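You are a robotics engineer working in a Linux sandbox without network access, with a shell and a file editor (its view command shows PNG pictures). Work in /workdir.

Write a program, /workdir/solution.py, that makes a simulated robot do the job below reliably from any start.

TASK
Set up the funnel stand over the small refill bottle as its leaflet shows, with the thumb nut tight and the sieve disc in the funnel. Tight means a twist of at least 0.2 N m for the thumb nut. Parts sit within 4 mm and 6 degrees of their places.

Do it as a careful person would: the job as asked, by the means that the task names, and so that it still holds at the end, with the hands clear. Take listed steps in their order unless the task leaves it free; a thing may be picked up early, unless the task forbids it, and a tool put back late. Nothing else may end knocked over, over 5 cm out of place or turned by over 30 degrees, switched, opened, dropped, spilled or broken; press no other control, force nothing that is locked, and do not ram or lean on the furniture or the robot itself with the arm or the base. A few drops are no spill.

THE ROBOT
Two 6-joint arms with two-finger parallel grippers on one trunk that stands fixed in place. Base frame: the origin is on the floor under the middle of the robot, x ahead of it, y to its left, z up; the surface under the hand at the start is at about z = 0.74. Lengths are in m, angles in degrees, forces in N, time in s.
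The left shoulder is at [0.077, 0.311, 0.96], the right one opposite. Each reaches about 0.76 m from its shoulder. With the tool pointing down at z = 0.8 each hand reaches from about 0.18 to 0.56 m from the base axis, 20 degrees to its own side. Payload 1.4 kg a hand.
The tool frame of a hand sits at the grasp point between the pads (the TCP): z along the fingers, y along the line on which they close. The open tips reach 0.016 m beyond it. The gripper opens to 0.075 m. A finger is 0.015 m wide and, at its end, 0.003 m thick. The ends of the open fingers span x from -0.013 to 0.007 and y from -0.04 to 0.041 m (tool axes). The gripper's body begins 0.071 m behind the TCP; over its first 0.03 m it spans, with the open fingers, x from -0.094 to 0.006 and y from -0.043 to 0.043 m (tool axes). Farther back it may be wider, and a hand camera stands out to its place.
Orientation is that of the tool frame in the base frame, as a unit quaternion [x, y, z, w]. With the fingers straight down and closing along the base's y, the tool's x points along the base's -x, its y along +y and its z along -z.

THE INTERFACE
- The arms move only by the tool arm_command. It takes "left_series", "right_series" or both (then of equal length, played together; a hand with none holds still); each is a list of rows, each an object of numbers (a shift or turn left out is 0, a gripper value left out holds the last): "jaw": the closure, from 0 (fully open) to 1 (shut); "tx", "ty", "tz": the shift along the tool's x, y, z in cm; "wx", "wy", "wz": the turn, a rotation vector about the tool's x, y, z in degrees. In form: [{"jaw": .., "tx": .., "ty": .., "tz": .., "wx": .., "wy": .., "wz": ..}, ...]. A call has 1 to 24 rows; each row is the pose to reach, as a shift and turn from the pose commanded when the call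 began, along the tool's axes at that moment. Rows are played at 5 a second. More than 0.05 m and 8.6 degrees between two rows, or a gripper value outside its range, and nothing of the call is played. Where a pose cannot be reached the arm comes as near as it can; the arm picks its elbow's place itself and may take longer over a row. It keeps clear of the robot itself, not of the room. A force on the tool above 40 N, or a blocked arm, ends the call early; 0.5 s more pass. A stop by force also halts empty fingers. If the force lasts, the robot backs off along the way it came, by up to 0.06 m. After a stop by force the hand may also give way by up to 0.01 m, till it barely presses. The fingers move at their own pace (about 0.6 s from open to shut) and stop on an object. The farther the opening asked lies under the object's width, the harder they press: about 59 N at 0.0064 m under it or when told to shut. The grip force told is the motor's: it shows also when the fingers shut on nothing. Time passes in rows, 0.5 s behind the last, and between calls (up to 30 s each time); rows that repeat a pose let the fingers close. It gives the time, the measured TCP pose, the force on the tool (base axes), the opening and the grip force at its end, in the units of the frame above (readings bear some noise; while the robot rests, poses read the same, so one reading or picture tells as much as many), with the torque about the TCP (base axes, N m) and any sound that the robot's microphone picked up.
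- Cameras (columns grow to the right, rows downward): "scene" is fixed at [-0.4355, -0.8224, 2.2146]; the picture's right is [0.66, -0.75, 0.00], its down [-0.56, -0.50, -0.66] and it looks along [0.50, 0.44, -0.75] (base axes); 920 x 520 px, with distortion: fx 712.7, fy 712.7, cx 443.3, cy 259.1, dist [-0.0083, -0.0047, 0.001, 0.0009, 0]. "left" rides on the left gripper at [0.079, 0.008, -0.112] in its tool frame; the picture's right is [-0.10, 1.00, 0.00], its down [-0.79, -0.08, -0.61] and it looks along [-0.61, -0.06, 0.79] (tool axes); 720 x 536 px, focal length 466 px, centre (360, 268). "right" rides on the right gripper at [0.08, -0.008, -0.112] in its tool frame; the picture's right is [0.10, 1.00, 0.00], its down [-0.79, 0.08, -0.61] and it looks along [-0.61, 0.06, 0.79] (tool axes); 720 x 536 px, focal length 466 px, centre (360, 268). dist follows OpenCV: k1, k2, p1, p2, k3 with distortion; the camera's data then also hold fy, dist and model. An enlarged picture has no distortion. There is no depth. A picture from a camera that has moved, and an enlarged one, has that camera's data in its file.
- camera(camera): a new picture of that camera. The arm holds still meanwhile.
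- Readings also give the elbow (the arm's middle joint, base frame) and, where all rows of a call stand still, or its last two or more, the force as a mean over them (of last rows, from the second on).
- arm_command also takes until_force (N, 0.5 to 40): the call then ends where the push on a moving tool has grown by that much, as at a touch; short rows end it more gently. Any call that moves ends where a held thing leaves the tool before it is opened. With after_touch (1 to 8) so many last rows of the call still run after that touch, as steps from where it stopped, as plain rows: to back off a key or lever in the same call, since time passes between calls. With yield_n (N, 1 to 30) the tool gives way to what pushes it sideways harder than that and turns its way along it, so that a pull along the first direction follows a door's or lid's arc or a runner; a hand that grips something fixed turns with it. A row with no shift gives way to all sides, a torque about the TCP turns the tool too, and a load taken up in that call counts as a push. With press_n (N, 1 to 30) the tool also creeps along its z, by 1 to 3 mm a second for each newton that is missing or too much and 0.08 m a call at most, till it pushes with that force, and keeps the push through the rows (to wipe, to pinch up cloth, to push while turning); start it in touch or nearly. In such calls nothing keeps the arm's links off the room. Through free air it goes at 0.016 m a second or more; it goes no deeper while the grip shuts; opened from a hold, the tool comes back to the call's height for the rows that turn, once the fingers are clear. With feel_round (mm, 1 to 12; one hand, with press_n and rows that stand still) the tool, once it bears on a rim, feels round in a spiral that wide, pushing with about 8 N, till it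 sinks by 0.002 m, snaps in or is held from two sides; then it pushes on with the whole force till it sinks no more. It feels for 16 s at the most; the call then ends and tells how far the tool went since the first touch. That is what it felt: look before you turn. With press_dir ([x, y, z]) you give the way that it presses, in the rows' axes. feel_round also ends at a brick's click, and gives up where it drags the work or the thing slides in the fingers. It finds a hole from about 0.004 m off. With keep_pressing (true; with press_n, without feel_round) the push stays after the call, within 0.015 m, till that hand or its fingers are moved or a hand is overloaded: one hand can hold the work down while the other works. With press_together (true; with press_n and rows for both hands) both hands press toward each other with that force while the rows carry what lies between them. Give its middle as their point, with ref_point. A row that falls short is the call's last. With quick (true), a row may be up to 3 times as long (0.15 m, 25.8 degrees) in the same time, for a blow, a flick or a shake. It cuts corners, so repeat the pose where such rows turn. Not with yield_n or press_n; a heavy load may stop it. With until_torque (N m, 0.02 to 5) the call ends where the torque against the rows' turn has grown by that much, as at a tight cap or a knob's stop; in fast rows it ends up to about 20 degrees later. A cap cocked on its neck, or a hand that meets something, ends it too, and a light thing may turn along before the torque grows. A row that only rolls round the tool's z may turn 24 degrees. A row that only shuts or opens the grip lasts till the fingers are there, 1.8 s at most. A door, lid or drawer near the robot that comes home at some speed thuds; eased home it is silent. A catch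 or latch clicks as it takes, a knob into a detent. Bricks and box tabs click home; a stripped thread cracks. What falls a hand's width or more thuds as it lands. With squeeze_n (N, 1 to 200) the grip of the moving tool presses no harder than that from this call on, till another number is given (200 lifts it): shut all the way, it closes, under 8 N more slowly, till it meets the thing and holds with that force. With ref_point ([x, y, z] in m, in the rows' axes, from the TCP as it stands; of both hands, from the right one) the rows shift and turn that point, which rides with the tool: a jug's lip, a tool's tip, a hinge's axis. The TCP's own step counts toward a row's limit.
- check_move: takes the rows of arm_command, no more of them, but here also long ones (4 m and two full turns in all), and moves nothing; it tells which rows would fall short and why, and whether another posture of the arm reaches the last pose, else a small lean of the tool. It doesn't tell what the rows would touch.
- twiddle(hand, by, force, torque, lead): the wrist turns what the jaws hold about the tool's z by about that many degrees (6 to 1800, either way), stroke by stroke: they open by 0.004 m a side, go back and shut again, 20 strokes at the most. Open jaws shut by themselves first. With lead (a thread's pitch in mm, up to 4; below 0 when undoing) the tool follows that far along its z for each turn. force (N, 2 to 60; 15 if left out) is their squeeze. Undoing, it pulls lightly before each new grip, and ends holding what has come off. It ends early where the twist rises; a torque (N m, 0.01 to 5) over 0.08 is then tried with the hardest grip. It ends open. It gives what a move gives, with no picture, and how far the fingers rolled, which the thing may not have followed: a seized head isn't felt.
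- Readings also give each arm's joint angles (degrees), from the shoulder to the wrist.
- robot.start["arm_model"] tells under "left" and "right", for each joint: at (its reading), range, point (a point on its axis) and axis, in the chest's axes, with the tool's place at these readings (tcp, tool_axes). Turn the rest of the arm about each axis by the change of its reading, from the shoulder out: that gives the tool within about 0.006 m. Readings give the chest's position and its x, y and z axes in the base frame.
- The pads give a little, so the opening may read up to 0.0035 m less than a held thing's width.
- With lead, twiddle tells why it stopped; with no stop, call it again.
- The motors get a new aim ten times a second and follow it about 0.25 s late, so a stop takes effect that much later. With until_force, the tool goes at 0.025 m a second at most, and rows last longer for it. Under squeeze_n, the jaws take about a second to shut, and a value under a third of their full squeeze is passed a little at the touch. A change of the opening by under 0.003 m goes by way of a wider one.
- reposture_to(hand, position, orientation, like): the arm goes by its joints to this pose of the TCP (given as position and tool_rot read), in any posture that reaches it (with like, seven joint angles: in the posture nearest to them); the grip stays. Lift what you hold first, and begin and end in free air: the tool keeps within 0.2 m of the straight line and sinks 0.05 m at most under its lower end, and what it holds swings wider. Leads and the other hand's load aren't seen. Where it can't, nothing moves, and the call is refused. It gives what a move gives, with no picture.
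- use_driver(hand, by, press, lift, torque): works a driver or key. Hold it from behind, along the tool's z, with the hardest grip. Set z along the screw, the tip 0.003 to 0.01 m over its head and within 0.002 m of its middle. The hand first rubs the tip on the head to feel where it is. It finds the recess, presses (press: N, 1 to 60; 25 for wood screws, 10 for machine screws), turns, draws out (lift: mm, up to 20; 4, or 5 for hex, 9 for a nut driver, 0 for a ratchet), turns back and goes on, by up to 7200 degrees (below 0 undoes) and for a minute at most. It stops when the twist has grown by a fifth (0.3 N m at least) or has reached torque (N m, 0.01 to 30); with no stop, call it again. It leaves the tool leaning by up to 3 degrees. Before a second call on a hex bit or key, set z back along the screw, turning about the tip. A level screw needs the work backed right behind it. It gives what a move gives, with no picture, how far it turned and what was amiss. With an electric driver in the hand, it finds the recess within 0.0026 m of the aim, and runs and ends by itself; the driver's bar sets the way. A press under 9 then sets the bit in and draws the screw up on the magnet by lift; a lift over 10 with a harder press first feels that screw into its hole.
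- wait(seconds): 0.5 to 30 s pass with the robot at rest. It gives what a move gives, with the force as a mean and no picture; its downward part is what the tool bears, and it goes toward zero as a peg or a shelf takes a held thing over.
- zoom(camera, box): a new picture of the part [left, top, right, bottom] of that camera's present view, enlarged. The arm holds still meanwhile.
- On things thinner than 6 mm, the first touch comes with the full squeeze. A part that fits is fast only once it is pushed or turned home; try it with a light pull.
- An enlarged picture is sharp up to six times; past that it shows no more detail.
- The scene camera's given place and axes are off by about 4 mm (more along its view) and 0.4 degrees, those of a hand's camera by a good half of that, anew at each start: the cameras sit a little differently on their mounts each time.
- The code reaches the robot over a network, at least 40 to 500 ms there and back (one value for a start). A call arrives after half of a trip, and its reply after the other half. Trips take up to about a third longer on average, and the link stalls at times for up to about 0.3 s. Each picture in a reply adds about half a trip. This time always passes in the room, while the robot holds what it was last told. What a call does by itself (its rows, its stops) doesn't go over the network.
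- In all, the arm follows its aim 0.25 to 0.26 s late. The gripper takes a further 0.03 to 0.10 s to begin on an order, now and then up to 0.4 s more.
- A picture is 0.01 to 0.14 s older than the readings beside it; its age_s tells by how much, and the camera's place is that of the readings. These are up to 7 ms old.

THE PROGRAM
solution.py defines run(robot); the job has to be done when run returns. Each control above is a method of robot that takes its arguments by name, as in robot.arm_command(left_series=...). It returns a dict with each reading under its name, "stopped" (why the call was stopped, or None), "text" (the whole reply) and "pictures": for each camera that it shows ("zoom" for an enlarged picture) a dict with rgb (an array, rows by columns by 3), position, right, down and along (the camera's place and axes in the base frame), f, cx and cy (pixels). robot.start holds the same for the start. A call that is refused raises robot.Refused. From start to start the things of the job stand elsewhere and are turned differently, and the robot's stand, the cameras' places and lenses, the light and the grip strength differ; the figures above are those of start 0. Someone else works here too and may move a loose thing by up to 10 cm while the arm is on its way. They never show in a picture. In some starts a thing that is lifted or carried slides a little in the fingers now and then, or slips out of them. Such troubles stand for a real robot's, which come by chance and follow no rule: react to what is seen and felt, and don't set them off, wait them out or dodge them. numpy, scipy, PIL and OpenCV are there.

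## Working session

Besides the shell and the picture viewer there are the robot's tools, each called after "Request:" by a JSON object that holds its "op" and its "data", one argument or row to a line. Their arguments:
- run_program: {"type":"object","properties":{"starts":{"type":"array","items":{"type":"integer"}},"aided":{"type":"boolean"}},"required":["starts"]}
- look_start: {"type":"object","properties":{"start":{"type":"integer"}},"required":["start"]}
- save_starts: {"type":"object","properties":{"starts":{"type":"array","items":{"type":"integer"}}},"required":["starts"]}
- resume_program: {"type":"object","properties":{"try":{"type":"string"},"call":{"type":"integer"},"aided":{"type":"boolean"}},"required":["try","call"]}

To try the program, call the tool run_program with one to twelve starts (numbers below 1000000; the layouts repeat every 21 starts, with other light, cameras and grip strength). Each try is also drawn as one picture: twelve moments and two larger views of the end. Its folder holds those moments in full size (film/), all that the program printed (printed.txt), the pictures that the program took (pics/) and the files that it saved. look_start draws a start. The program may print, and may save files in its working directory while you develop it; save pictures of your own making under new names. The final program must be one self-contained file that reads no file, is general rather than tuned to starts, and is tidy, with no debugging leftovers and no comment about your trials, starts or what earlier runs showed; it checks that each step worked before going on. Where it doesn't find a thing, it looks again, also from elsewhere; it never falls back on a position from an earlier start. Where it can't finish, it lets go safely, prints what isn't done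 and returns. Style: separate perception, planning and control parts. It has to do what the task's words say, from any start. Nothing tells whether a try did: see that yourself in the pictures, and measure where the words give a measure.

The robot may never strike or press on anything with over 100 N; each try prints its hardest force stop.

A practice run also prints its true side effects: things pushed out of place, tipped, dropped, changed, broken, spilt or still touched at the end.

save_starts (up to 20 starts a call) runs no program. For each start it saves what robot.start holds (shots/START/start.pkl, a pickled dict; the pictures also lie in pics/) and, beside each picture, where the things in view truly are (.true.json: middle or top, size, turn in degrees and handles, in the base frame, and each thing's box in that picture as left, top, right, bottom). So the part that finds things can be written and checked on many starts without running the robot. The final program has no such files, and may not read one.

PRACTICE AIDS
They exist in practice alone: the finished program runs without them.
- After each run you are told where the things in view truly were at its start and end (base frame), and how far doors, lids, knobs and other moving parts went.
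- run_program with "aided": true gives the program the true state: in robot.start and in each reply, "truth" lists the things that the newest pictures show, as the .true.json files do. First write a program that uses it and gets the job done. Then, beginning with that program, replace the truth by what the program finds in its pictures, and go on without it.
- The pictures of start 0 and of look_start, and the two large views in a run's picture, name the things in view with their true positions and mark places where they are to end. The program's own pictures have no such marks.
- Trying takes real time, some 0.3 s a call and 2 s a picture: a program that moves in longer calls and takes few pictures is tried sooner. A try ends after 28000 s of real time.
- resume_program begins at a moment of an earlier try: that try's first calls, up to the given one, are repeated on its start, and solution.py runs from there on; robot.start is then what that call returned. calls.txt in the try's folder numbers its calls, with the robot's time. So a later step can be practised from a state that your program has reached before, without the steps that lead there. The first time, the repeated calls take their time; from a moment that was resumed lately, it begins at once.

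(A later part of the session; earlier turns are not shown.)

```bash
cd /workdir; cat dev/src/35_rig.py dev/src/40_workplace.py
```

```text
# ======================================================================================
# Perception: where the hands and cameras truly are
# ======================================================================================

def read_tool(reply, side):
    return pose(reply[side + "_position"], Rotation.from_quat(reply[side + "_tool_rot"]).as_matrix())


class Rig:
    """The errors of the readings, estimated from views of the stand's base from many sides.

    Each camera has 24 numbers: joint zeros, joint give under weight, the pose of the arm's foot
    and that of the camera on its mount. The scene camera uses only the last six.
    """

    def __init__(self, start):
        views = {name: View(name, picture) for name, picture in start["pictures"].items()}
        self.mounts = {side: inv(read_tool(start, side)) @ views[side].told for side in SIDES}
        self.errors = {name: np.zeros(24) for name in views}
        spread = np.r_[np.array([0.7, 0.7, 0.7, 3.5, 3.5, 4.0, 0.01, 0.05, 0.12, 0.6, 1.0, 2.0]) * DEG,
                       np.array([10, 10, 6]) * MM, np.array([0.4, 0.7, 0.3]) * DEG, [2.5 * MM] * 3, [0.25 * DEG] * 3]
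        self.priors = {name: np.diag(spread ** -2) for name in views}
        self.priors["scene"][18:, 18:] = belief([4, 4, 8], 0.4)
        self.guesses = {name: np.zeros(24) for name in views}
        self.base, self.sightings = None, []
        for side in SIDES:
            self.use_fingers(side, views[side], read_tool(start, side), start[side + "_grip_width"])

    def foot(self, side):
        return nudged(pose(shoulder(side)), self.errors[side][12:18]) @ pose(-shoulder(side))

    def joint_errors(self, side, joints):
        return self.errors[side][:6] + self.errors[side][6:12] * weight_torques(*chain(side, joints))

    def true_tool(self, side, reading):
        joints = joints_for(side, reading)
        bent = chain(side, joints + self.joint_errors(side, joints))[2]
        return self.foot(side) @ bent @ inv(chain(side, joints)[2]) @ reading

    def joints(self, side, tool):
        """The joint readings at which the tool truly has this pose."""
        joints = joints_for(side, inv(self.foot(side)) @ tool)
        return joints - self.joint_errors(side, joints - self.errors[side][:6])

    def links(self, side, joints):
        """The true joint points, axes and tool pose at these readings."""
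        points, axes, tool = chain(side, joints + self.joint_errors(side, joints))
        foot = self.foot(side)
        return carry(foot, points), axes @ foot[:3, :3].T, foot @ tool

    def lens(self, side):
        """The hand camera's pose in the tool's frame."""
        return self.mounts[side] @ nudged(pose(), self.errors[side][18:])

    def true_camera(self, name, told):
        if name == "scene":
            return told @ nudged(pose(), self.errors[name][18:])
        return self.true_tool(name, told @ inv(self.mounts[name])) @ self.lens(name)

    def slopes(self, name, told, point):
        """How a point that a camera sees moves with each of that camera's errors."""
        camera = self.true_camera(name, told)
        slopes = np.zeros((6, 24))
        slopes[:3, 18:21] = camera[:3, :3]
        hinges = [(slice(21, 24), camera[:3, 3], camera[:3, :3].T)]
        if name != "scene":
            points, axes, tool = self.links(name, joints_for(name, told @ inv(self.mounts[name])))
            hinges += [(slice(0, 6), points, axes), (slice(15, 18), shoulder(name), np.eye(3))]
            slopes[:3, 12:15] = np.eye(3)
        for columns, centres, directions in hinges:
            slopes[:, columns] = np.c_[np.cross(directions, point - centres), directions].T
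        if name != "scene":
            slopes[:, 6:12] = slopes[:, :6] * weight_torques(points, axes, tool)
        return slopes

    def use_fingers(self, side, view, tool, width):
        """Fix a camera's place on its hand from the fingers in its picture."""
        fingers = fit(finger_edges(width), tool, [view], belief(3, 0.3), search=0.006)
        lens = inv(fingers.frame) @ view.frame
        slopes = np.eye(6)
        slopes[:3, 3:] = np.cross(np.eye(3), -lens[:3, 3]).T
        slopes = both(fingers.frame[:3, :3]) @ slopes @ both(lens[:3, :3])
        seen = slopes.T @ loosened(fingers.information, belief(0.2, 0.1)) @ slopes
        self.priors[side][18:, 18:] += seen
        change = gap(inv(self.mounts[side]) @ lens, pose())
        self.errors[side][18:] = self.guesses[side][18:] = np.linalg.solve(self.priors[side][18:, 18:], seen @ change)

    def use_base(self, view, found):
        """Add a fit of the base, and adjust the errors and the base's pose to all of them."""
        information = loosened(trust(BASE, view, found), belief(0.6, 0.15))
        to_camera = both(view.frame[:3, :3].T)
        self.sightings.append((view.camera, view.told, inv(view.frame) @ found.frame, to_camera @ information @ to_camera.T))
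        if self.base is None:
            self.base = nearest_rest(BASE, found.frame)
        for robust in (False, True, True, True):
            self.adjust(robust)

    def adjust(self, robust):
        """One round of least squares; if robust, sightings that disagree count less."""
        columns = {name: np.arange(24) + 24 * i for i, name in enumerate(self.errors)}
        matrix, pull, on_table = np.eye(75), np.zeros(75), np.eye(6)[:, [0, 1, 5]]
        for name, prior in self.priors.items():
            matrix[np.ix_(columns[name], columns[name])] += prior
            pull[columns[name]] = prior @ (self.guesses[name] - self.errors[name])
        for name, told, relative, information in self.sightings:
            camera = self.true_camera(name, told)
            miss = gap(self.base, camera @ relative)
            weight = both(camera[:3, :3]) @ information @ both(camera[:3, :3]).T
            weight = weight / (1 + robust * miss @ weight @ miss / 20)
            slopes = np.c_[self.slopes(name, told, (camera @ relative)[:3, 3]), -on_table]
            used = np.r_[columns[name], 72:75]
            matrix[np.ix_(used, used)] += slopes.T @ weight @ slopes
            pull[used] += slopes.T @ weight @ miss
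        step = np.linalg.solve(matrix, pull)
        self.errors = {name: errors + step[columns[name]] for name, errors in self.errors.items()}
        self.base = nudged(self.base, on_table @ step[72:])


# ======================================================================================
# Perception: what stands where
# ======================================================================================

ROUGHLY = belief(30, 6)


class Workplace:
    """What is known about the things, and the looks that keep it up to date. It moves nothing."""

    def __init__(self, robot, rig, arms):
        self.robot, self.rig, self.arms = robot, rig, arms
        self.cameras = {name: View(name, picture) for name, picture in robot.start["pictures"].items()}
        self.loose, self.mounted, self.table_colours = {}, [], {}

    @property
    def things(self):
        """The pose of each thing that is known to be on the table or on the stand."""
        base = {} if self.rig.base is None else {BASE: self.rig.base}
        return {**base, **self.loose, **{part: self.berth(STAND_SEATS[part]).frame for part in self.mounted}}

    @property
    def missing(self):
        known = [*self.things, *(arm.load.part for arm in self.arms.values() if arm.load)]
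        return [part for part in THINGS if part not in known]

    def berth(self, seat):
        root = self.loose[HOLDER] if seat.receiver is HOLDER else self.rig.base
        return Berth(root @ pose([seat.x * MM, 0, seat.z * MM]), seat)

    def berths(self, part, seats=(STAND_SEATS, HOLDER_SEATS)):
        """The part's seats, as far as what is to receive it is there."""
        ready = [BASE, *self.mounted] + [HOLDER] * (HOLDER in self.loose)
        return [self.berth(places[part]) for places in seats if part in places and places[part].receiver in ready]

    def current(self, berths):
        """These berths as things stand now, for the base or the holder may have been moved."""
        return [self.berth(berth.seat) if berth.seat.receiver else berth for berth in berths
                if berth.seat.receiver in (None, *self.things)]

    def unmount(self, part, frame=None):
        """Count a part as loose again, by default just where it is."""
        self.loose[part] = self.things[part] if frame is None else frame
        self.mounted.remove(part)

    def whereabouts(self, part):
        """The berth that a loose part is in."""
        frame = self.loose[part]
        for berth in self.berths(part):
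            offset = frame[:3, 3] - berth.frame[:3, 3]
            if norm(offset[:2]) < 0.02 and offset[2] > -0.01:
                return Berth(frame, replace(berth.seat, entry=max(0, berth.seat.entry - offset[2] / MM), stroke=0))
        return Berth(frame)

    def others(self, *but):
        return {part: frame for part, frame in self.things.items() if part not in but}

    def screens(self, *but):
        return [(part.shape, frame) for part, frame in self.others(*but).items()]

    def corrected(self, view):
        """Give a view the best known poses of its camera and of the hands."""
        view.frame = self.rig.true_camera(view.camera, view.told)
        view.screens = [(PLATFORM_SHAPE, pose([0.01, 0, 0]))]
        for side, reading, width in view.hands:
            joints = self.rig.links(side, joints_for(side, reading))[0]
            view.screens += [(hand_shape(width), self.rig.true_tool(side, reading))]
            view.screens += [limb_shape(joints[i], joints[i + 1]) for i in (1, 2, 3)]
        return view

    def picture(self, camera, picture):
        view = View(camera, picture)
        view.hands = [(arm.side, arm.reading, arm.width) for arm in self.arms.values()]
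        colour = table_colour(self.corrected(view), self.screens())
        view.table_colour = self.table_colours[camera] = self.table_colours.get(camera) if colour is None else colour
        return view

    def view(self, camera):
        return self.picture(camera, self.robot.camera(camera=camera)["pictures"][camera])

    def zoom(self, camera, point, size):
        """An enlarged view of about size metres around a point; None if that is out of the picture."""
        whole = self.cameras[camera]
        whole.frame = (self.arms[camera].tool @ self.rig.lens(camera) if camera in SIDES
                       else self.rig.true_camera(camera, whole.told))
        middle = whole.pixels(point)
        if (middle < 0).any() or (middle > whole.size).any():
            return None
        half = whole.size * np.clip(size * whole.scale(point) / whole.size[1], 1 / 6, 1) / 2
        middle = np.clip(middle, half, whole.size - half)
        box = np.r_[middle - half, middle + half].astype(int).tolist()
        return self.picture(camera, self.robot.zoom(camera=camera, box=box)["pictures"]["zoom"])

    def sight_base(self, view):
        """Correct the readings by a view of the base. Returns whether the view shows it well."""
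        guesses = [] if self.rig.base is None else [self.rig.base]
        frame = locate(BASE, [self.corrected(view)], {}, guesses, ROUGHLY)
        if frame is None:
            return False
        found = fit(BASE.shape, frame, [view], belief(10, 2))
        if found.score < 0.57 or found.share < 0.6 or not all(BASE.near(frame, known, 90, 15) for known in guesses):
            return False
        self.rig.use_base(view, found)
        return True

    def find(self, part, views, fallen=False, within=np.inf):
        """Look for a thing in views, at most so far from where it was. Returns whether they show it."""
        before = [self.loose[part]] if part in self.loose else []
        guesses = [berth.frame for berth in self.berths(part)] + before
        frame = locate(part, views, self.others(part), guesses, fallen=fallen)
        if frame is None or any(norm(gap(frame, old)[:2]) > within for old in before):
            return False
        self.loose[part] = frame
        return True

    def find_receiver(self, part, views):
        """Look anew for the holder or the base, when a part that is to receive another is not where it was."""
        if part is HOLDER:
            if not self.find(HOLDER, views):
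                del self.loose[HOLDER]
            return
        frame = locate(BASE, views, self.loose, [self.rig.base], ROUGHLY)
        if frame is not None and not BASE.near(frame, self.rig.base, 6, 2):
            self.rig.base = nearest_rest(BASE, frame)

    def audit(self, views):
        """Unmount the parts that the views show to be out of their places. Returns those that they show nowhere."""
        unseen = []
        for part in list(self.mounted):
            home, screens = self.things[part], self.screens(part)
            fits = [fit(part.shape, home, [view], belief(3, 2), screens, 0.008) for view in views]
            scores = [found.score for found in fits if found.share > 0.3]
            if scores and max(scores) < 0.48:
                frame = locate(part, views, self.others(part), [home], fallen=True)
                if frame is None:
                    unseen.append(part)
                elif not part.near(frame, home, 12, 12):
                    self.unmount(part, frame)
        return unseen

    def review(self, view, point, but):
        """Bring up to date what lies around a point, since anything may have been moved."""
        for part, frame in list(self.loose.items()):
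            if part not in (LEAFLET, but) and norm(frame[:2, 3] - point[:2]) < 0.25:
                screens = self.screens(part)
                found = fit(part.shape, frame, [view], ON_TABLE, screens, 0.012)
                if found.score > 0.6 and found.share > 0.25 and has_colour(part, found.frame, view, screens):
                    continue
                if not self.find(part, [view], within=0.14) and found.share > 0.7 and found.score < 0.4:
                    del self.loose[part]

    def measure(self, part, view):
        """Improve a loose part's pose by a close view. Returns whether the view shows it about there."""
        screens = self.screens(part)
        fits = [fit(part.shape, self.loose[part], [view], prior, screens, 0.01) for prior in (ON_TABLE, ANYHOW)]
        found = fits[int(fits[1].score > fits[0].score + 0.06)]
        if part.reversible:
            ended = pivoted(found.frame, carry(found.frame, part.shape.middle), np.pi * found.frame[:3, 0])
            ended = fit(part.shape, ended, [view], ON_TABLE, screens, 0.005)
            found = ended if ended.evidence > 1.1 * abs(found.evidence) and ended.score > found.score - 0.03 else found
        if found.share < 0.2 or found.score < (0.52 if has_colour(part, found.frame, view, screens) else 0.67):
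            return False
        sightings = [(found.frame, trust(part, view, found))]
        supports = [(berth.frame, belief([3, 3, 2], [1.5, 1.5, 5])) for berth in self.berths(part)]
        supports += [(nearest_rest(part, found.frame), belief([20, 20, 2], [0.7, 0.7, 20])), (found.frame, ANYHOW)]
        support = next(pair for pair in supports if discord(part, *pair, sightings) < 30)
        self.loose[part] = fused(part, *support, sightings)[0]
        return True

    def examine(self, part, view):
        """Measure a loose part wherever a close view shows it; if it does not, the part is forgotten."""
        if part in self.loose and self.measure(part, view):
            return
        if part in HOLDER_SEATS:
            self.find(HOLDER, [view])
        if not (self.find(part, [view]) and self.measure(part, view)):
            self.loose.pop(part, None)

    def check_load(self, arm):
        """Measure with a hand's own camera how its part sits in the fingers, where it may have slid or swung."""
        view, part, axes = self.view(arm.side), arm.load.part, arm.tool[:3, :3]
        pads = carry(arm.tool, arm.load.grip.depth * MM * Z)

        def best_of(guesses):
            best = None
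            for guess in guesses:
                found = fit(part.shape, guess, [view], belief([5, 1, 5], [1.5, 5, 1.5], axes), self.screens(), 0.015)
                if best is None or found.evidence > best[1].evidence + 0.06 * found.length:
                    best = guess, found
            return best

        top = carry(arm.held, part.shape.faces.reshape(-1, 3))[:, 2].max()
        guess, found = best_of(shifted(arm.held, -slide * Z) for slide in np.arange(0, max(top - pads[2], MM), 0.012))
        if found.score < 0.68:
            guess, found = best_of(pivoted(guess, pads, axes[:, 1] * swing * DEG) for swing in (0, 10, -10, 20, -20, 32, -32))
        if found.score > 0.52:
            frame = fused(part, guess, belief([3, 0.7, 3], [1, 2.5, 1], axes), [(found.frame, trust(part, view, found))])[0]
            arm.load.frame = inv(arm.tool) @ frame
        return view

    def gauge(self, part, expected, receiver, views, prior=belief(4, 2)):
        """Where a part is in relation to the one that receives it, and the largest uncertainty of its place.

        Both are fitted in the same views, so that the cameras' errors cancel.
        """
        home, sightings = self.things[receiver], []
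        for view in filter(None, views):
            reach = 0.016 if view.camera == "scene" else 0.008
            anchor = fit(receiver.shape, home, [view], belief(4, 0.5),
                         self.screens(receiver, part) + [(part.shape, expected)], reach)
            drift = receiver.nearest(anchor.frame, home) @ inv(home)
            screens = [(shape, drift @ frame) for shape, frame in self.screens(part)]
            found = fit(part.shape, drift @ expected, [view], prior, screens, 0.008)
            if min(anchor.score, found.score) > 0.48 and min(anchor.share, found.share) > 0.1:
                anchored = seen_at(trust(receiver, view, anchor), home[:3, 3] - expected[:3, 3]) + belief(4, 0.5)
                sightings.append((inv(drift) @ found.frame, loosened(trust(part, view, found), anchored)))
        sightings = agreeing(part, expected, prior, sightings)
        frame, information = fused(part, expected, prior, sightings)
        return frame, np.sqrt(np.linalg.eigvalsh(inv(information)[:3, :3]).max()) if sightings else np.inf
```

```bash
cd /workdir; cat dev/src/50_planning.py dev/src/52_looks.py dev/src/55_transfers.py
```

```text
# ======================================================================================
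# Planning: free space and routes
# ======================================================================================

def rod(start, end, radius_mm):
    return Obstacle([drum(radius_mm, -radius_mm, norm(end - start) / MM + radius_mm)], along(start, end))


SURROUNDINGS = [
    Obstacle([brick(2000, 2000, 0, TABLE / MM)]),
    Obstacle([brick(*PLATFORM), drum(90, 0, 790), drum(60, 860, 1600, -40)]),
    *(Obstacle([drum(75, 860, 1020)], pose(shoulder(side) * [1, 1, 0])) for side in SIDES),
    Obstacle([brick(2000, 500, 0, 2000)], pose([0, 1.08, 0])),
    Obstacle([brick(2000, 500, 0, 2000)], pose([0, -1.26, 0])),
]
# Where the tallest things may stand, for as long as they have not been found.
UNEXPLORED = [Obstacle([brick(1000, 1000, 0, 945, 1170), brick(500, 1000, 0, 1010, 1060)])]
RESTING_JOINTS = {side: np.array([25 * sign, -12, 98, 72, 0, 0]) * DEG for side, sign in SIDES.items()}


def hand_balls(width):
    """Balls that cover the hand: centre, radius, and the gap that is comfortable around each."""
    balls = []
    for z, back, thick in ((16, -6, 3), (8, -11, 3.5), (-2, -18, 5), (-16, -27, 7), (-33, -45, 15), (-48, -94, 30)):
        xs = np.linspace(back, 7, 2 + (7 - back) // 22)
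        for x, y, sign in itertools.product(xs, (0, thick) if thick > 4 else (thick,), (1, -1)):
            balls.append([x, sign * (width / MM / 2 + y), z, 0, 1 + (16 - z) / 10])
    balls += [[x, y, -75, 17, 10] for x in (-80, -56, -32, -8) for y in (-36, -12, 12, 36)]
    balls += [[-44, 0, z, 38, 15] for z in (-110, -145, -180)]
    balls += [[86, 0, -124, 21, 12], [50, 0, -125, 13, 12], [15, 0, -125, 13, 12]]
    return np.array(balls) * MM


def part_balls(part):
    """Points on the surface of a part, in the form of hand_balls."""
    points = []
    for x, bottom, top, half_x, half_y, corner in part.bulk:
        rim = np.array([[1, 1], [1, 0], [1, -1], [0, -1], [-1, -1], [-1, 0], [-1, 1], [0, 1]], float)
        rim = (unit(rim) if corner else rim) * [half_x, half_y] + [x, 0]
        points += [[*xy, z, 0, 3] for xy in rim for z in np.linspace(bottom, top, 2 + int(top - bottom) // 40)]
    return np.array(points) * MM


def effort(joints, others):
    """About how far the arm sweeps between postures, in metres."""
    return norm((joints - others) * [0.45, 0.45, 0.35, 0.2, 0.2, 0.12], axis=-1)


class Space:
    """The room that one arm has, with its fingers this far open and perhaps a part in them."""

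    def __init__(self, rig, side, obstacles, width=OPEN, load=None):
        self.rig, self.side, self.obstacles = rig, side, obstacles
        balls = hand_balls(width)
        if load:
            held = part_balls(load.part)
            balls = np.vstack([balls, np.c_[carry(load.frame, held[:, :3]), held[:, 3:]]])
        self.centres = balls[:, :3]
        self.radii = np.r_[balls[:, 3], 0.048, np.full(9, 0.045)]
        self.comfort = np.r_[balls[:, 4], np.full(10, 0.02)]

    def gaps(self, joints):
        """The distance of each ball of the arm from the nearest obstacle."""
        points, axes, tool = self.rig.links(self.side, joints)
        shares = np.linspace(0, 1, 7)[:, None]
        arm = [points[..., 4:5, :] + 0.07 * axes[..., 4:5, :], (points[..., 3:4, :] + points[..., 4:5, :]) / 2,
               points[..., 2:3, :] * shares + points[..., 3:4, :] * (1 - shares),
               0.75 * points[..., 2:3, :] + 0.25 * points[..., 1:2, :]]
        centres = np.concatenate([carry(tool, self.centres), *arm], -2)
        return np.min([obstacle.distance(centres) for obstacle in self.obstacles], 0) - self.radii

    def strain(self, tools):
        """How tight each pose is for joints and room: 0 is easy, infinite is not possible."""
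        joints = self.rig.joints(self.side, tools).reshape(-1, 6)
        margin, strain = joint_margin(joints), np.full(len(joints), np.inf)
        able = margin > 1.5 * DEG
        if able.any():
            room = (self.gaps(joints[able]) / self.comfort).min(-1)
            strain[able] = np.where(room > 0, 3 * np.maximum(1 - room, 0) ** 2, np.inf)
            strain[able] += 2 * np.maximum(1 - margin[able] / (18 * DEG), 0) ** 2
            strain[able] += np.clip((STEADY_ELBOW - joints[able, 2]) / (10 * DEG), 0, 1.4) ** 2
        return strain.reshape(tools.shape[:-2])

    def route(self, start, goal, wanted=0.025):
        """Tool poses that lead from start to goal, well clear of everything; None if there are none."""
        rng = np.random.default_rng(0)
        stops = [start, goal] + [shifted(end, height * Z - inward * unit((end[:3, 3] - shoulder(self.side)) * [1, 1, 0]))
                                 for end in (start, goal)
                                 for height, inward in ((0.04, 0), (0.09, 0.01), (0.16, 0.04), (0.07, 0.07), (0.25, 0.08))]
        for _ in range(24):
            between = nudged(start, gap(goal, start) * rng.uniform())
            between[:3, 3] = [*(between[:2, 3] + rng.normal([-0.05, 0], 0.08)), rng.uniform(0.9, 1.2)]
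            stops.append(between)
        stops = np.array(stops)
        joints = self.rig.joints(self.side, stops)
        if joint_margin(joints[1]) < 0:
            return None
        near_ends = self.gaps(joints[:2]) - 0.002

        def clear(postures):
            travel = norm(self.rig.links(self.side, postures)[2][:, None, :3, 3] - stops[:2, :3, 3], axis=-1)
            needed = np.minimum(wanted, (near_ends.min(-1) + 0.25 * travel).min(-1))
            return self.gaps(postures).min(-1) > needed

        usable = clear(joints) & (joint_margin(joints) > 3 * DEG)
        lengths = effort(joints[:, None], joints)
        between = [i for i in np.flatnonzero(usable) if i > 1]
        options = [(0, *via, 1) for count in range(3) for via in itertools.permutations(between, count)]
        options.sort(key=lambda way: lengths[way[:-1], way[1:]].sum() + 0.05 * len(way))
        legs = {}
        for way in options:
            for a, b in zip(way, way[1:]):
                if (a, b) not in legs:
                    postures = np.linspace(joints[a], joints[b], 2 + int(lengths[a, b] / 0.02))[1:]
                    legs[a, b] = postures if clear(postures).all() else None
                if legs[a, b] is None:
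                    break
            else:
                postures = np.vstack([np.vstack([legs[leg], legs[leg][-1]]) for leg in zip(way, way[1:])])
                return self.rig.links(self.side, postures)[2]
        return None


HAND_BULK = [brick(10, 42, -15, 16, -3), brick(30, 55, -45, -15, -22), brick(52, 70, -90, -45, -44),
             drum(34, -205, -90, -44), brick(60, 20, -142, -108, 42)]


def arm_obstacles(rig, side, tool):
    points, axes, _ = rig.links(side, rig.joints(side, tool))
    return [Obstacle(HAND_BULK, tool, 0.01), rod(points[1], points[2], 55), rod(points[2], points[3], 55),
            rod(points[3], points[4], 50), rod(points[4], points[4] + 0.06 * axes[4], 55)]


def obstacles_in(place, *but):
    return SURROUNDINGS + [Obstacle(part.bulk, frame) for part, frame in place.others(*but).items()]


# ======================================================================================
# Planning: places to look from
# ======================================================================================

LOOKING_TURNS = np.array([tool_turn(yaw * DEG, lean * DEG) @ turn(roll * DEG * X)
                          for yaw in range(-180, 180, 20) for lean in (-40, -20, 0, 20, 40, 60) for roll in (-25, 0, 25)])


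def vantages(space, targets, distances):
    """Reachable tool poses that have one of the targets in the clear part of the picture, and their strain."""
    lens = space.rig.lens(space.side)
    offsets = lens[:3, 3] + np.multiply.outer(distances, lens[:3, :3] @ unit(Z - 0.29 * Y))
    places = np.reshape(targets, (-1, 1, 1, 3)) - np.einsum("rij,dj->dri", LOOKING_TURNS, offsets)
    tools = pose(places, LOOKING_TURNS).reshape(-1, 4, 4)
    tools = tools[tools[:, 0, 3] > 0.16]
    strain = space.strain(tools)
    return tools[strain < 2], strain[strain < 2]


def coverage(lenses, points):
    """How well each of many hand cameras would show each point: 0 to 1."""
    x, y, z = np.moveaxis(carry(inv(lenses), points), -1, 0)
    sight = lenses[:, None, :3, 3] - points
    distance = norm(sight, axis=-1)
    inside = (abs(x) < 0.68 * z) & (y > -0.5 * z) & (y < -0.06 * z)
    inside &= points[:, 2] + sight[..., 2] * (points[:, 0] - 0.21) / np.maximum(-sight[..., 0], 1e-3) > PLATFORM[3] * MM
    return inside * np.minimum(1, sight[..., 2] / distance / 0.7) * np.minimum(1, 0.5 / distance)


def in_sight(eyes, target, obstacles, spare=0.05):
    """Whether the lines from the eyes to the target are free, but for the last stretch."""
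    lengths = norm(eyes - target, axis=-1)[:, None, None]
    points = target + unit(eyes - target)[:, None] * (spare + (lengths - spare) * np.linspace(0, 1, 24)[:, None])
    return np.min([obstacle.distance(points) for obstacle in obstacles], 0).min(-1) > 0.008


def searching_looks(spaces, focus, count, rng):
    """Hands and tool poses that between them show the whole table, and first what is around the focus, if any."""
    sides, postures, tools, strains, shown = [], [], [], [], []
    for space in spaces:
        targets = [[x, y * SIDES[space.side], TABLE] for x in (0.3, 0.5) for y in (0, 0.2, 0.42)]
        poses, strain = vantages(space, targets + ([] if focus is None else [[*focus[:2], TABLE]]), [0.36, 0.46])
        sides += [space.side] * len(poses)
        postures.extend(space.rig.joints(space.side, poses))
        shown.extend(coverage(poses @ space.rig.lens(space.side), WORK_AREA))
        tools.extend(poses)
        strains.extend(strain)
    sides, postures, shown, costs = np.array(sides), np.array(postures), np.array(shown), 10 * np.array(strains)
    costs += rng.uniform(0, 10, len(costs))
    wanted = np.ones(len(WORK_AREA))
    if focus is not None:
        wanted = 0.3 + 4 * np.exp(-(norm(WORK_AREA[:, :2] - focus[:2], axis=1) / 0.2) ** 2)
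    looks = []
    for _ in range(min(count, len(tools))):
        best = (shown @ wanted - costs).argmax()
        looks.append((str(sides[best]), tools[best]))
        wanted = wanted * (1 - 0.95 * shown[best]) ** 2
        costs = costs + 100 * (sides == sides[best]) * (effort(postures, postures[best]) < 0.15)
    return looks


def circling_looks(space, point, count):
    """Tool poses that look down on a point with the joints in ways that are as unlike as can be."""
    tools, strain = vantages(space, [point], [0.28, 0.36, 0.44])
    tools = tools[(coverage(tools @ space.rig.lens(space.side), point[None])[:, 0] > 0.85) & (strain < 1)]
    postures, looks = space.rig.joints(space.side, tools), []
    novelty = 9 - effort(postures, RESTING_JOINTS[space.side])
    for _ in range(min(count, len(tools))):
        looks.append(tools[novelty.argmax()])
        novelty = np.minimum(novelty, norm((postures - postures[novelty.argmax()]) * [2, 1, 1, 1, 1, 0.6], axis=1))
    return looks


def watching_looks(space, tool, point, partner, blockers):
    """Tool poses, the best first, that see a point across the line of sight of the partner hand, and keep off it."""
    rig, side = space.rig, space.side
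    room = Space(rig, side, space.obstacles + [Obstacle([drum(130, -60, 150)], pose(partner[:3, 3]))])
    tools, strain = vantages(room, [point], [0.3, 0.38, 0.46, 0.54, 0.62])
    sights = (tools @ rig.lens(side))[:, :3, 3] - point
    across = np.sin(angle_between(sights, (partner @ rig.lens(other(side)))[:3, 3] - point))
    costs = strain + 4 * (1 - across) + 4 * (unit(sights)[:, 2] - 0.45) ** 2 + norm(sights, axis=1)
    costs += 0.5 * effort(rig.joints(side, tools), rig.joints(side, tool))
    free = in_sight(sights + point, point, blockers + [Obstacle(HAND_BULK, partner)])
    return tools[free][costs[free].argsort()]


# ======================================================================================
# Planning: how to take a part so that it can also be put where it belongs
# ======================================================================================

BACK_OFF = pose([0, 0, -0.06])
LEANS = np.arange(-180, 180, 7.5) * DEG
LAYOVER_COST = 1.2


@dataclass
class Transfer:
    side: str
    grip: Grip
    hold: np.ndarray        # the tool's pose in the part's frame
    start: np.ndarray       # the part's pose, turned as it is to be taken
    berth: Berth            # where it is to be left
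    cost: float


def holds(part, grip):
    """Tool poses in a part's frame that put the pads, and nothing else, on a grip; and their costs."""
    rotations = np.concatenate([tool_turn(yaw * DEG, LEANS) for yaw in grip.yaws])
    tools = pose((np.array(grip.point) - grip.depth * rotations[..., 2]) * MM, rotations)
    balls = hand_balls(grip.opening * MM)
    room = ((Obstacle(part.bulk).distance(carry(tools, balls[:, :3])) - balls[:, 3]) / balls[:, 4]).min(-1)
    return tools[room > 0], grip.cost + 3 * np.maximum(1 - room[room > 0], 0) ** 2


def handling_strain(space, part, berths, grasps):
    """The strain of each grasp on each twin of a part at each berth, with coming, going, lifting and turning."""
    frames = np.array([berth.frame for berth in berths])[:, None] @ part.twins()
    tools = frames @ grasps[:, None, None]
    lean, slant = np.arcsin(tools[..., 2, 0].clip(-1, 1)), tools[..., 2, 1]
    strain = np.where((tools[..., 2, 2] < 0.3) & (abs(slant) < 0.6), 0, np.inf)
    hovers = np.multiply.outer([[berth.hover] for berth in berths], Z)
    variants = [(1, tools), (0.6, tools @ BACK_OFF), (0.6, shifted(tools, hovers))]
    strokes = np.array([[berth.seat.stroke * DEG] for berth in berths])
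    if strokes.any():
        variants += [(1, frames @ spin(sign * strokes) @ grasps[:, None, None]) for sign in (1, -1)]
    for weight, variant in variants:
        able = np.isfinite(strain)
        if able.any():
            strain[able] = np.maximum(strain[able], weight * space.strain(variant[able]))
    return strain + 0.15 * (lean / (20 * DEG) + 1) ** 2 + 8 * slant ** 2


def table_berths(part, obstacles):
    """Ways to leave a part on the table, at free spots within easy reach: on the left, in the middle and on the right."""
    spots = table_grid(0.02).reshape(-1, 3)
    spots = spots[(spots[:, 0] > 0.26) & (spots[:, 0] < 0.54) & (spots[:, 1] > -0.5) & (spots[:, 1] < 0.33)]
    room = np.min([obstacle.distance(spots + height * Z) for obstacle in obstacles[1:] for height in (0.01, 0.07)], 0)
    merit = np.minimum(room - part.shape.radius, 0.08) - 0.15 * abs(spots[:, 0] - 0.38)
    free, berths = room > part.shape.radius + 0.01, []
    for y in (0, 0.2, -0.25) * 3:
        if free.any():
            spot = spots[free][(merit - 0.3 * abs(spots[:, 1] - y))[free].argmax()]
            berths += [Berth(shifted(frame, spot * [1, 1, 0])) for rest in part.layovers for frame in part.lying(rest, 30 * DEG)]
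            free &= norm(spots - spot, axis=1) > 0.1
    return berths


def plan_transfer(rig, part, start, goals, layovers, obstacles, variety):
    """The first leg of the easiest way from a berth to one of the goals, with up to two layovers; or None.

    Variety is a random cost on the holds, so that one that has failed is not chosen again and again.
    """
    berths, options, tables = [start, *goals, *layovers], [], []
    for side, grip in itertools.product(SIDES, part.grips):
        grasps, costs = holds(part, grip)
        strain = handling_strain(Space(rig, side, obstacles, grip.opening * MM), part, berths, grasps)
        costs += np.random.default_rng(int(100 * variety)).uniform(0, variety, len(costs))
        tables.append(strain + costs[:, None, None] / 2)
        options += [(side, grip, grasp) for grasp in grasps]
    strain = np.concatenate(tables)
    least = strain.min(-1)
    onward = np.r_[np.inf, np.zeros(len(goals)), np.full(len(layovers), np.inf)]
    for _ in range(2):
        further = (least + (least + onward).min(1, keepdims=True)).min(0) + LAYOVER_COST
        onward[1:] = np.minimum(onward, further)[1:]
    totals = least[:, :1] + least + onward
    option, target = np.unravel_index(totals.argmin(), totals.shape)
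    if np.isinf(totals[option, target]):
        return None
    side, grip, grasp = options[option]
    starts, ends = (berth.frame @ part.twins() for berth in (start, berths[target]))
    sweep = effort(joints_for(side, starts @ grasp)[:, None], joints_for(side, ends @ grasp))
    twin = (strain[option, 0, :, None] + strain[option, target] + 0.5 * sweep).min(1).argmin()
    return Transfer(side, grip, grasp, starts[twin], berths[target], totals[option, target])


def plan_putting(space, tool, load, berths):
    """Of these berths the easiest for a part as it is held, turned as it is to be left; None if none will do."""
    if not berths:
        return None
    strain = handling_strain(space, load.part, berths, inv(load.frame)[None] @ pose(-0.005 * Z))[0]
    frames = np.array([berth.frame for berth in berths])[:, None] @ load.part.twins()
    strain += 0.5 * effort(joints_for(space.side, frames @ inv(load.frame)), joints_for(space.side, tool))
    berth, twin = np.unravel_index(strain.argmin(), strain.shape)
    return Berth(frames[berth, twin], berths[berth].seat) if np.isfinite(strain.min()) else None


def plan_retreat(space, tool):
    """Where to draw an open hand back to: straight behind it, unless the joints or the room call for another way."""
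    ways = np.array([(60, 0), (50, 10), (40, 25), (25, 40), (40, 0), (0, 50), (25, 0)]) * MM
    ends = np.array([shifted(tool @ pose(-back * Z), up * Z) for back, up in ways])
    return ends[(np.minimum(space.strain(ends), 9) + 0.5 * np.arange(len(ends))).argmin()]


def lies_over(upper, upper_frame, part, frame):
    """Whether a thing is in the way of lifting a part."""
    points = carry(frame, part_balls(part)[:, :3]) + np.multiply.outer(np.arange(0.012, 0.07, 0.01), Z)[:, None]
    return Obstacle(upper.bulk, upper_frame).distance(points).min() < 0.008


def easiest_corner(space, mouth, load):
    """The corner of a square hole over which the held post can best be leant."""
    corners = np.array([[1, 1, 0], [1, -1, 0], [-1, 1, 0], [-1, -1, 0]]) @ mouth[:3, :3].T
    frames = np.array([[tilted_in(mouth, corner, 10, 3, height) for height in (16, -2)] for corner in corners])
    outward = unit((mouth[:3, 3] - shoulder(space.side)) * [1, 1, 0])
    return corners[(space.strain(frames @ inv(load.frame)).max(1) - 0.1 * corners @ outward).argmin()]


def stroke_ends(space, frame, load):
    """How far the held nut can be turned back and on from a pose without strain."""
    ends = []
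    for sign in (1, -1):
        angles = sign * np.arange(25, 61, 5) * DEG
        easy = np.cumprod(space.strain(frame @ spin(angles) @ inv(load.frame)) < space.strain(frame @ inv(load.frame)) + 0.15)
        ends.append(angles[max(0, easy.sum() - 1)])
    return ends


def tilted_in(mouth, corner, tilt, inset, height):
    """The post's pose when it leans over a corner of its foot, with that corner inset and raised by so many mm."""
    swing = unit(np.cross(Z, corner)) * tilt * DEG
    return shifted(pivoted(mouth, mouth[:3, 3] + 0.008 * corner, swing), (height * Z - inset * corner) * MM)


def parking(place, part):
    """Berths off the stand where a part can be left: its seat in the holder, and places on the table."""
    return place.berths(part, [HOLDER_SEATS]), table_berths(part, obstacles_in(place))


def plan_move(place, part, goals, variety, *ignored):
    """The first transfer on a loose part's way to one of the goals; None if there is no way."""
    start, obstacles = place.whereabouts(part), obstacles_in(place, part, *ignored)
    transfer = plan_transfer(place.rig, part, start, goals, [], obstacles, variety)
    if transfer is None or transfer.cost > 2 + variety / 4:
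        transfer = plan_transfer(place.rig, part, start, goals, sum(parking(place, part), []), obstacles, variety)
    return transfer


def plan_step(place, part, variety):
    """The part to move next and how, for this one to come on the stand: itself, or one that is in its way.

    The transfer is None if there is no way.
    """
    frame, goals = place.loose[part], place.berths(part, [STAND_SEATS])
    others = [thing for thing in place.loose if thing.grips and thing is not part]
    blockers = [thing for thing in others if lies_over(thing, place.loose[thing], part, frame)]
    transfer = None if blockers else plan_move(place, part, goals, variety)
    if not blockers and (transfer is None or transfer.cost > 3.3 + variety):
        for thing in others:
            if min(norm(place.loose[thing][:2, 3] - end[:2, 3]) for end in (frame, goals[0].frame)) < 0.17:
                eased = plan_move(place, part, goals, variety, thing)
                if eased and (transfer is None or eased.cost < transfer.cost - 1):
                    blockers.append(thing)
    for thing in blockers:
        for berths in filter(None, parking(place, thing)):
            aside = plan_move(place, thing, berths, variety)
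            if aside:
                return thing, aside
    return part, transfer
```

```bash
cd /workdir; cat dev/src/60_control.py dev/src/65_contact.py
```

```text
# ======================================================================================
# Control: moving an arm to true poses
# ======================================================================================

@dataclass
class Load:
    part: Part
    grip: Grip
    frame: np.ndarray       # the part's pose in the tool's frame
    origin: Berth           # where it was taken


class Arm:
    """One arm. Rows count from the last commanded pose, so that is tracked, as is its lead over the tool."""

    def __init__(self, robot, rig, side):
        self.robot, self.rig, self.side = robot, rig, side
        self.note(robot.start)
        self.command, self.lead = self.reading, np.zeros(6)
        self.load, self.shut = None, False

    def note(self, reply):
        side = self.side
        self.reading = read_tool(reply, side)
        self.width, self.torque = reply[side + "_grip_width"], np.array(reply[side + "_wrist_torque"])

    @property
    def tool(self):
        return self.rig.true_tool(self.side, self.reading)

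    @property
    def held(self):
        """The pose of the part in the hand."""
        return self.tool @ self.load.frame

    def commands_for(self, tools, push):
        """Commands for true poses, allowing for friction; push is a force for the held part's foot to exert."""
        joints = self.rig.joints(self.side, np.asarray(tools))
        moves = np.diff(joints, axis=0, prepend=joints_for(self.side, self.reading)[None]) / (0.15 * DEG)
        drags = list(itertools.accumulate(moves, lambda drag, move: np.clip(drag + move, -1, 1), initial=0))
        offsets = FRICTION * drags[1:]
        if push is not None:
            points, axes, reading = chain(self.side, joints)
            foot = (reading @ self.load.frame)[:, None, :3, 3]
            offsets += dot(np.cross(axes, foot - points), np.reshape(push, (-1, 1, 3))) / STIFFNESS
        return [nudged(reading, self.lead) for reading in chain(self.side, joints + offsets)[2]]

    def rows(self, commands):
        steps = (gap(inv(self.command) @ command, pose()) for command in commands)
        return [dict(zip(("tx", "ty", "tz", "wx", "wy", "wz"), np.r_[step[:3] * 100, step[3:] / DEG].tolist()))
                for step in steps]

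    def send(self, commands, width=None, **options):
        """Play up to 24 commanded poses. Returns why the arm stopped early, or None."""
        rows = self.rows(commands)
        if width is not None:
            rows[0]["jaw"], self.shut = float(np.clip(1 - width / OPEN, 0, 1)), width == 0
        try:
            reply = self.robot.arm_command(**{self.side + "_series": rows}, **options)
        except self.robot.Refused as refusal:
            raise Setback(f"the {self.side} arm refused a move ({refusal})")
        self.note(reply)
        stopped = reply["stopped"] or ("out of reach" if "out of reach" in reply["text"] else None)
        self.command = self.reading if stopped else commands[-1]
        if self.load and self.shut and (self.width < 0.4 * self.load.grip.width * MM or "left the tool" in str(stopped)):
            name, self.load = self.load.part.name, None
            raise Setback(f"the {name} is no longer in the fingers")
        return stopped

    def follow(self, tools, width=None, push=None, **options):
        """Go through true poses. Returns why the arm stopped early, or None."""
        commands, last = [], self.command
        for command in self.commands_for(tools, push):
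            commands.extend(straight(last, command, 0.04, 8.4 * DEG))
            last = command
        for first in range(0, len(commands), 24):
            stopped = self.send(commands[first:first + 24], width, **options)
            if stopped:
                return stopped
        return None

    def miss(self, goal):
        """From the tool to a goal, measured at the foot of what it holds."""
        held = self.load.frame if self.load else pose()
        return gap(goal @ held, self.tool @ held)

    def learn(self, goal, gain=0.6):
        """Add to the command's lead what the tool, in free air, is off its goal."""
        limit = np.r_[[0.025] * 3, [3 * DEG] * 3]
        self.lead = np.clip(self.lead + gain * gap(goal, self.tool), -limit, limit)

    def travel(self, tools, width=None):
        """Go through free air."""
        stopped = self.follow(tools, width)
        miss = gap(tools[-1], self.tool)
        if stopped or norm(miss[:3]) > 0.025 or norm(miss[3:]) > 4 * DEG:
            self.command, self.lead = self.reading, np.zeros(6)
            raise Setback(f"the {self.side} arm did not get through ({stopped or 'it fell short'})")
        self.learn(tools[-1])

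    def line(self, goal, step=0.015):
        self.travel(straight(self.tool, goal, step))

    def settle(self, goal, within=1.2 * MM, tries=5):
        """Work against sag and friction until the tool is at its goal."""
        for _ in range(tries):
            if norm(self.miss(goal)[:3]) < within:
                break
            self.travel([goal])

    def carry(self, frames, **options):
        """Take the held part through poses. Returns why the arm stopped early, or None."""
        return self.follow(np.asarray(frames) @ inv(self.load.frame), **options)

    def take(self, part, grip, origin):
        """Note that the fingers have shut on a part, which centres it between them."""
        frame = inv(self.tool) @ origin.frame
        self.load = Load(part, grip, shifted(frame, -Y * carry(frame, np.array(grip.point) * MM)[1]), origin)

    def grip(self, width, squeeze=200):
        return self.send([self.command] * 3, width, squeeze_n=squeeze)


# ======================================================================================
# Control: seating a held part. The arm is soft and feels no small forces, so contact shows by position.
# ======================================================================================

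SNUG, TIGHT = 0.25, 0.5     # N m as read; the joints' friction is in it, so it is well over what is asked for
THREAD_START, PITCH = 7, 1  # mm: how far over its seat the nut meets the thread, and how far it sinks in a turn


def height_over(arm, frame):
    return gap(arm.held, frame)[2] / MM


def descend(arm, frame, heights):
    """Lower the held part to heights in mm over a pose, making up for sag on the way."""
    for height in heights:
        arm.line(shifted(frame, height * MM * Z) @ inv(arm.load.frame), 0.006)


def sink(arm, frame, floor, slack):
    """Let the held part down to floor mm over a pose, in small circles that widen where it catches.

    Returns whether it got there, or to within slack mm of it.
    """
    catches = 0
    while catches < 5:
        height, rows = height_over(arm, frame), np.arange(1, 21 if catches else 11)
        heights = np.maximum(height - 1.5 * rows, max(floor - 1, height - (2 if catches else 15)))
        radii = (0.8 + min(1.2 * catches, 3.6) if catches else 0.6) * np.sqrt(np.sin(np.pi * rows / len(rows)).clip(0))
        offsets = np.c_[radii * np.cos(1.3 * rows), radii * np.sin(1.3 * rows), heights] * MM
        if arm.carry(shifted(frame, offsets), push=-1.0 * Z if catches else None):
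            return False
        left = height_over(arm, frame) - floor
        catches = catches + 1 if height - floor - left < 1 else 0
        if left < 1 or (left < slack and catches > 1):
            return True
    return False


def enter_by_corner(arm, mouth, corner):
    """Start the sharp-edged post into a square hole: low corner first, over into the hole's corner, then upright."""
    descend(arm, tilted_in(mouth, corner, 10, 3, 0), [16, 12, 8, 5, 2])
    arm.carry([tilted_in(mouth, corner, 10, 3, height) for height in (0, -1, -2, -2, -2)],
              push=np.outer([0.2, 0.4, 0.6, 0.8, 1], -Z))
    arm.carry([tilted_in(mouth, corner, 10, inset, -2) for inset in (2, 1, 0, 0, -0.3, 0, -0.3, 0)],
              push=np.outer([0, 0, 0, 0.25, 0.5, 0.8, 0.8, 0.8], corner) - Z)
    arm.carry([tilted_in(mouth, corner, tilt, 0, 0.4 * tilt - 6) for tilt in (9, 8, 7, 6, 5, 4, 3, 2, 1, 0, 0)],
              push=0.5 * corner - 1.2 * Z)


def twist(arm, point, angle):
    """Turn what the hand holds about an upright axis, a degree at a time, until it has followed by an angle."""
    start = arm.tool
    for step in np.arange(1, 16) * np.sign(angle) * DEG:
        arm.follow([pivoted(start, point, step * Z)] * 2)
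        if gap(arm.tool, start)[5] / angle > 1 or abs(arm.torque[2]) > 2 * TIGHT:
            return


class Screwing:
    """Turns the held nut down its stud, in strokes between two angles about its seat.

    The hand's camera measures each new grip, since fingers that reach too low would drag the ring arm round.
    """

    def __init__(self, arm, place, seat, first, last):
        self.arm, self.place, self.axis, self.first, self.last = arm, place, seat, first, last
        self.grip, frame = arm.load.grip, arm.load.frame
        self.hold = inv(shifted(frame, self.grip.depth * MM * Z - carry(frame, np.array(self.grip.point) * MM)))
        self.measure()

    @property
    def angle(self):
        return gap(self.arm.tool @ inv(self.hold), self.axis)[5]

    def measure(self):
        self.place.check_load(self.arm)
        self.axis = pose(self.arm.held[:3, 3], self.axis[:3, :3])
        self.taken = inv(self.axis @ spin(self.angle)) @ self.arm.tool

    def arc(self, end, step):
        """The nut's poses from the present angle to another."""
        return self.axis @ spin(np.linspace(self.angle, end, int(abs(end - self.angle) / step) + 2)[1:])

    def run_down(self):
        """A brisk stroke. Returns whether the nut has met resistance."""
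        return bool(self.arm.follow(self.arc(self.last, 7 * DEG) @ self.taken, push=-1.0 * Z, until_torque=SNUG))

    def tighten(self):
        """A stroke in small steps, with the twist read after each. Returns whether the nut is tight."""
        for tool in self.arc(self.last, 5 * DEG) @ self.taken:
            self.arm.follow([tool] * 2, push=-1.0 * Z)
            if self.arm.torque[2] > TIGHT:
                return True
        return False

    def regrip(self):
        """Let go of the nut, swing back and take it again; lower, if the fingers miss it."""
        arm = self.arm
        arm.follow([arm.tool])
        arm.load = None
        for _ in range(3):
            arm.grip(0.042)
            nuts = self.arc(self.first, 8 * DEG)
            arm.follow(nuts @ self.hold)
            arm.settle(nuts[-1] @ self.hold, 1.5 * MM, 3)
            arm.grip(0)
            if self.grip.fits(arm.width):
                arm.take(NUT, self.grip, Berth(nuts[-1]))
                return self.measure()
            self.axis = shifted(self.axis, -2 * MM * Z)
        raise Setback("the fingers keep missing the thumb nut")

    def drive(self):
        """Returns whether the nut came tight. That must show in two grips, since a finger might have met something."""
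        proofs = 0
        for _ in range(int((THREAD_START / PITCH + 4) * 2 * np.pi / (self.first - self.last))):
            proofs = proofs + 1 if (proofs or self.run_down()) and self.tighten() else 0
            if proofs == 2:
                return True
            self.regrip()
        return False
```

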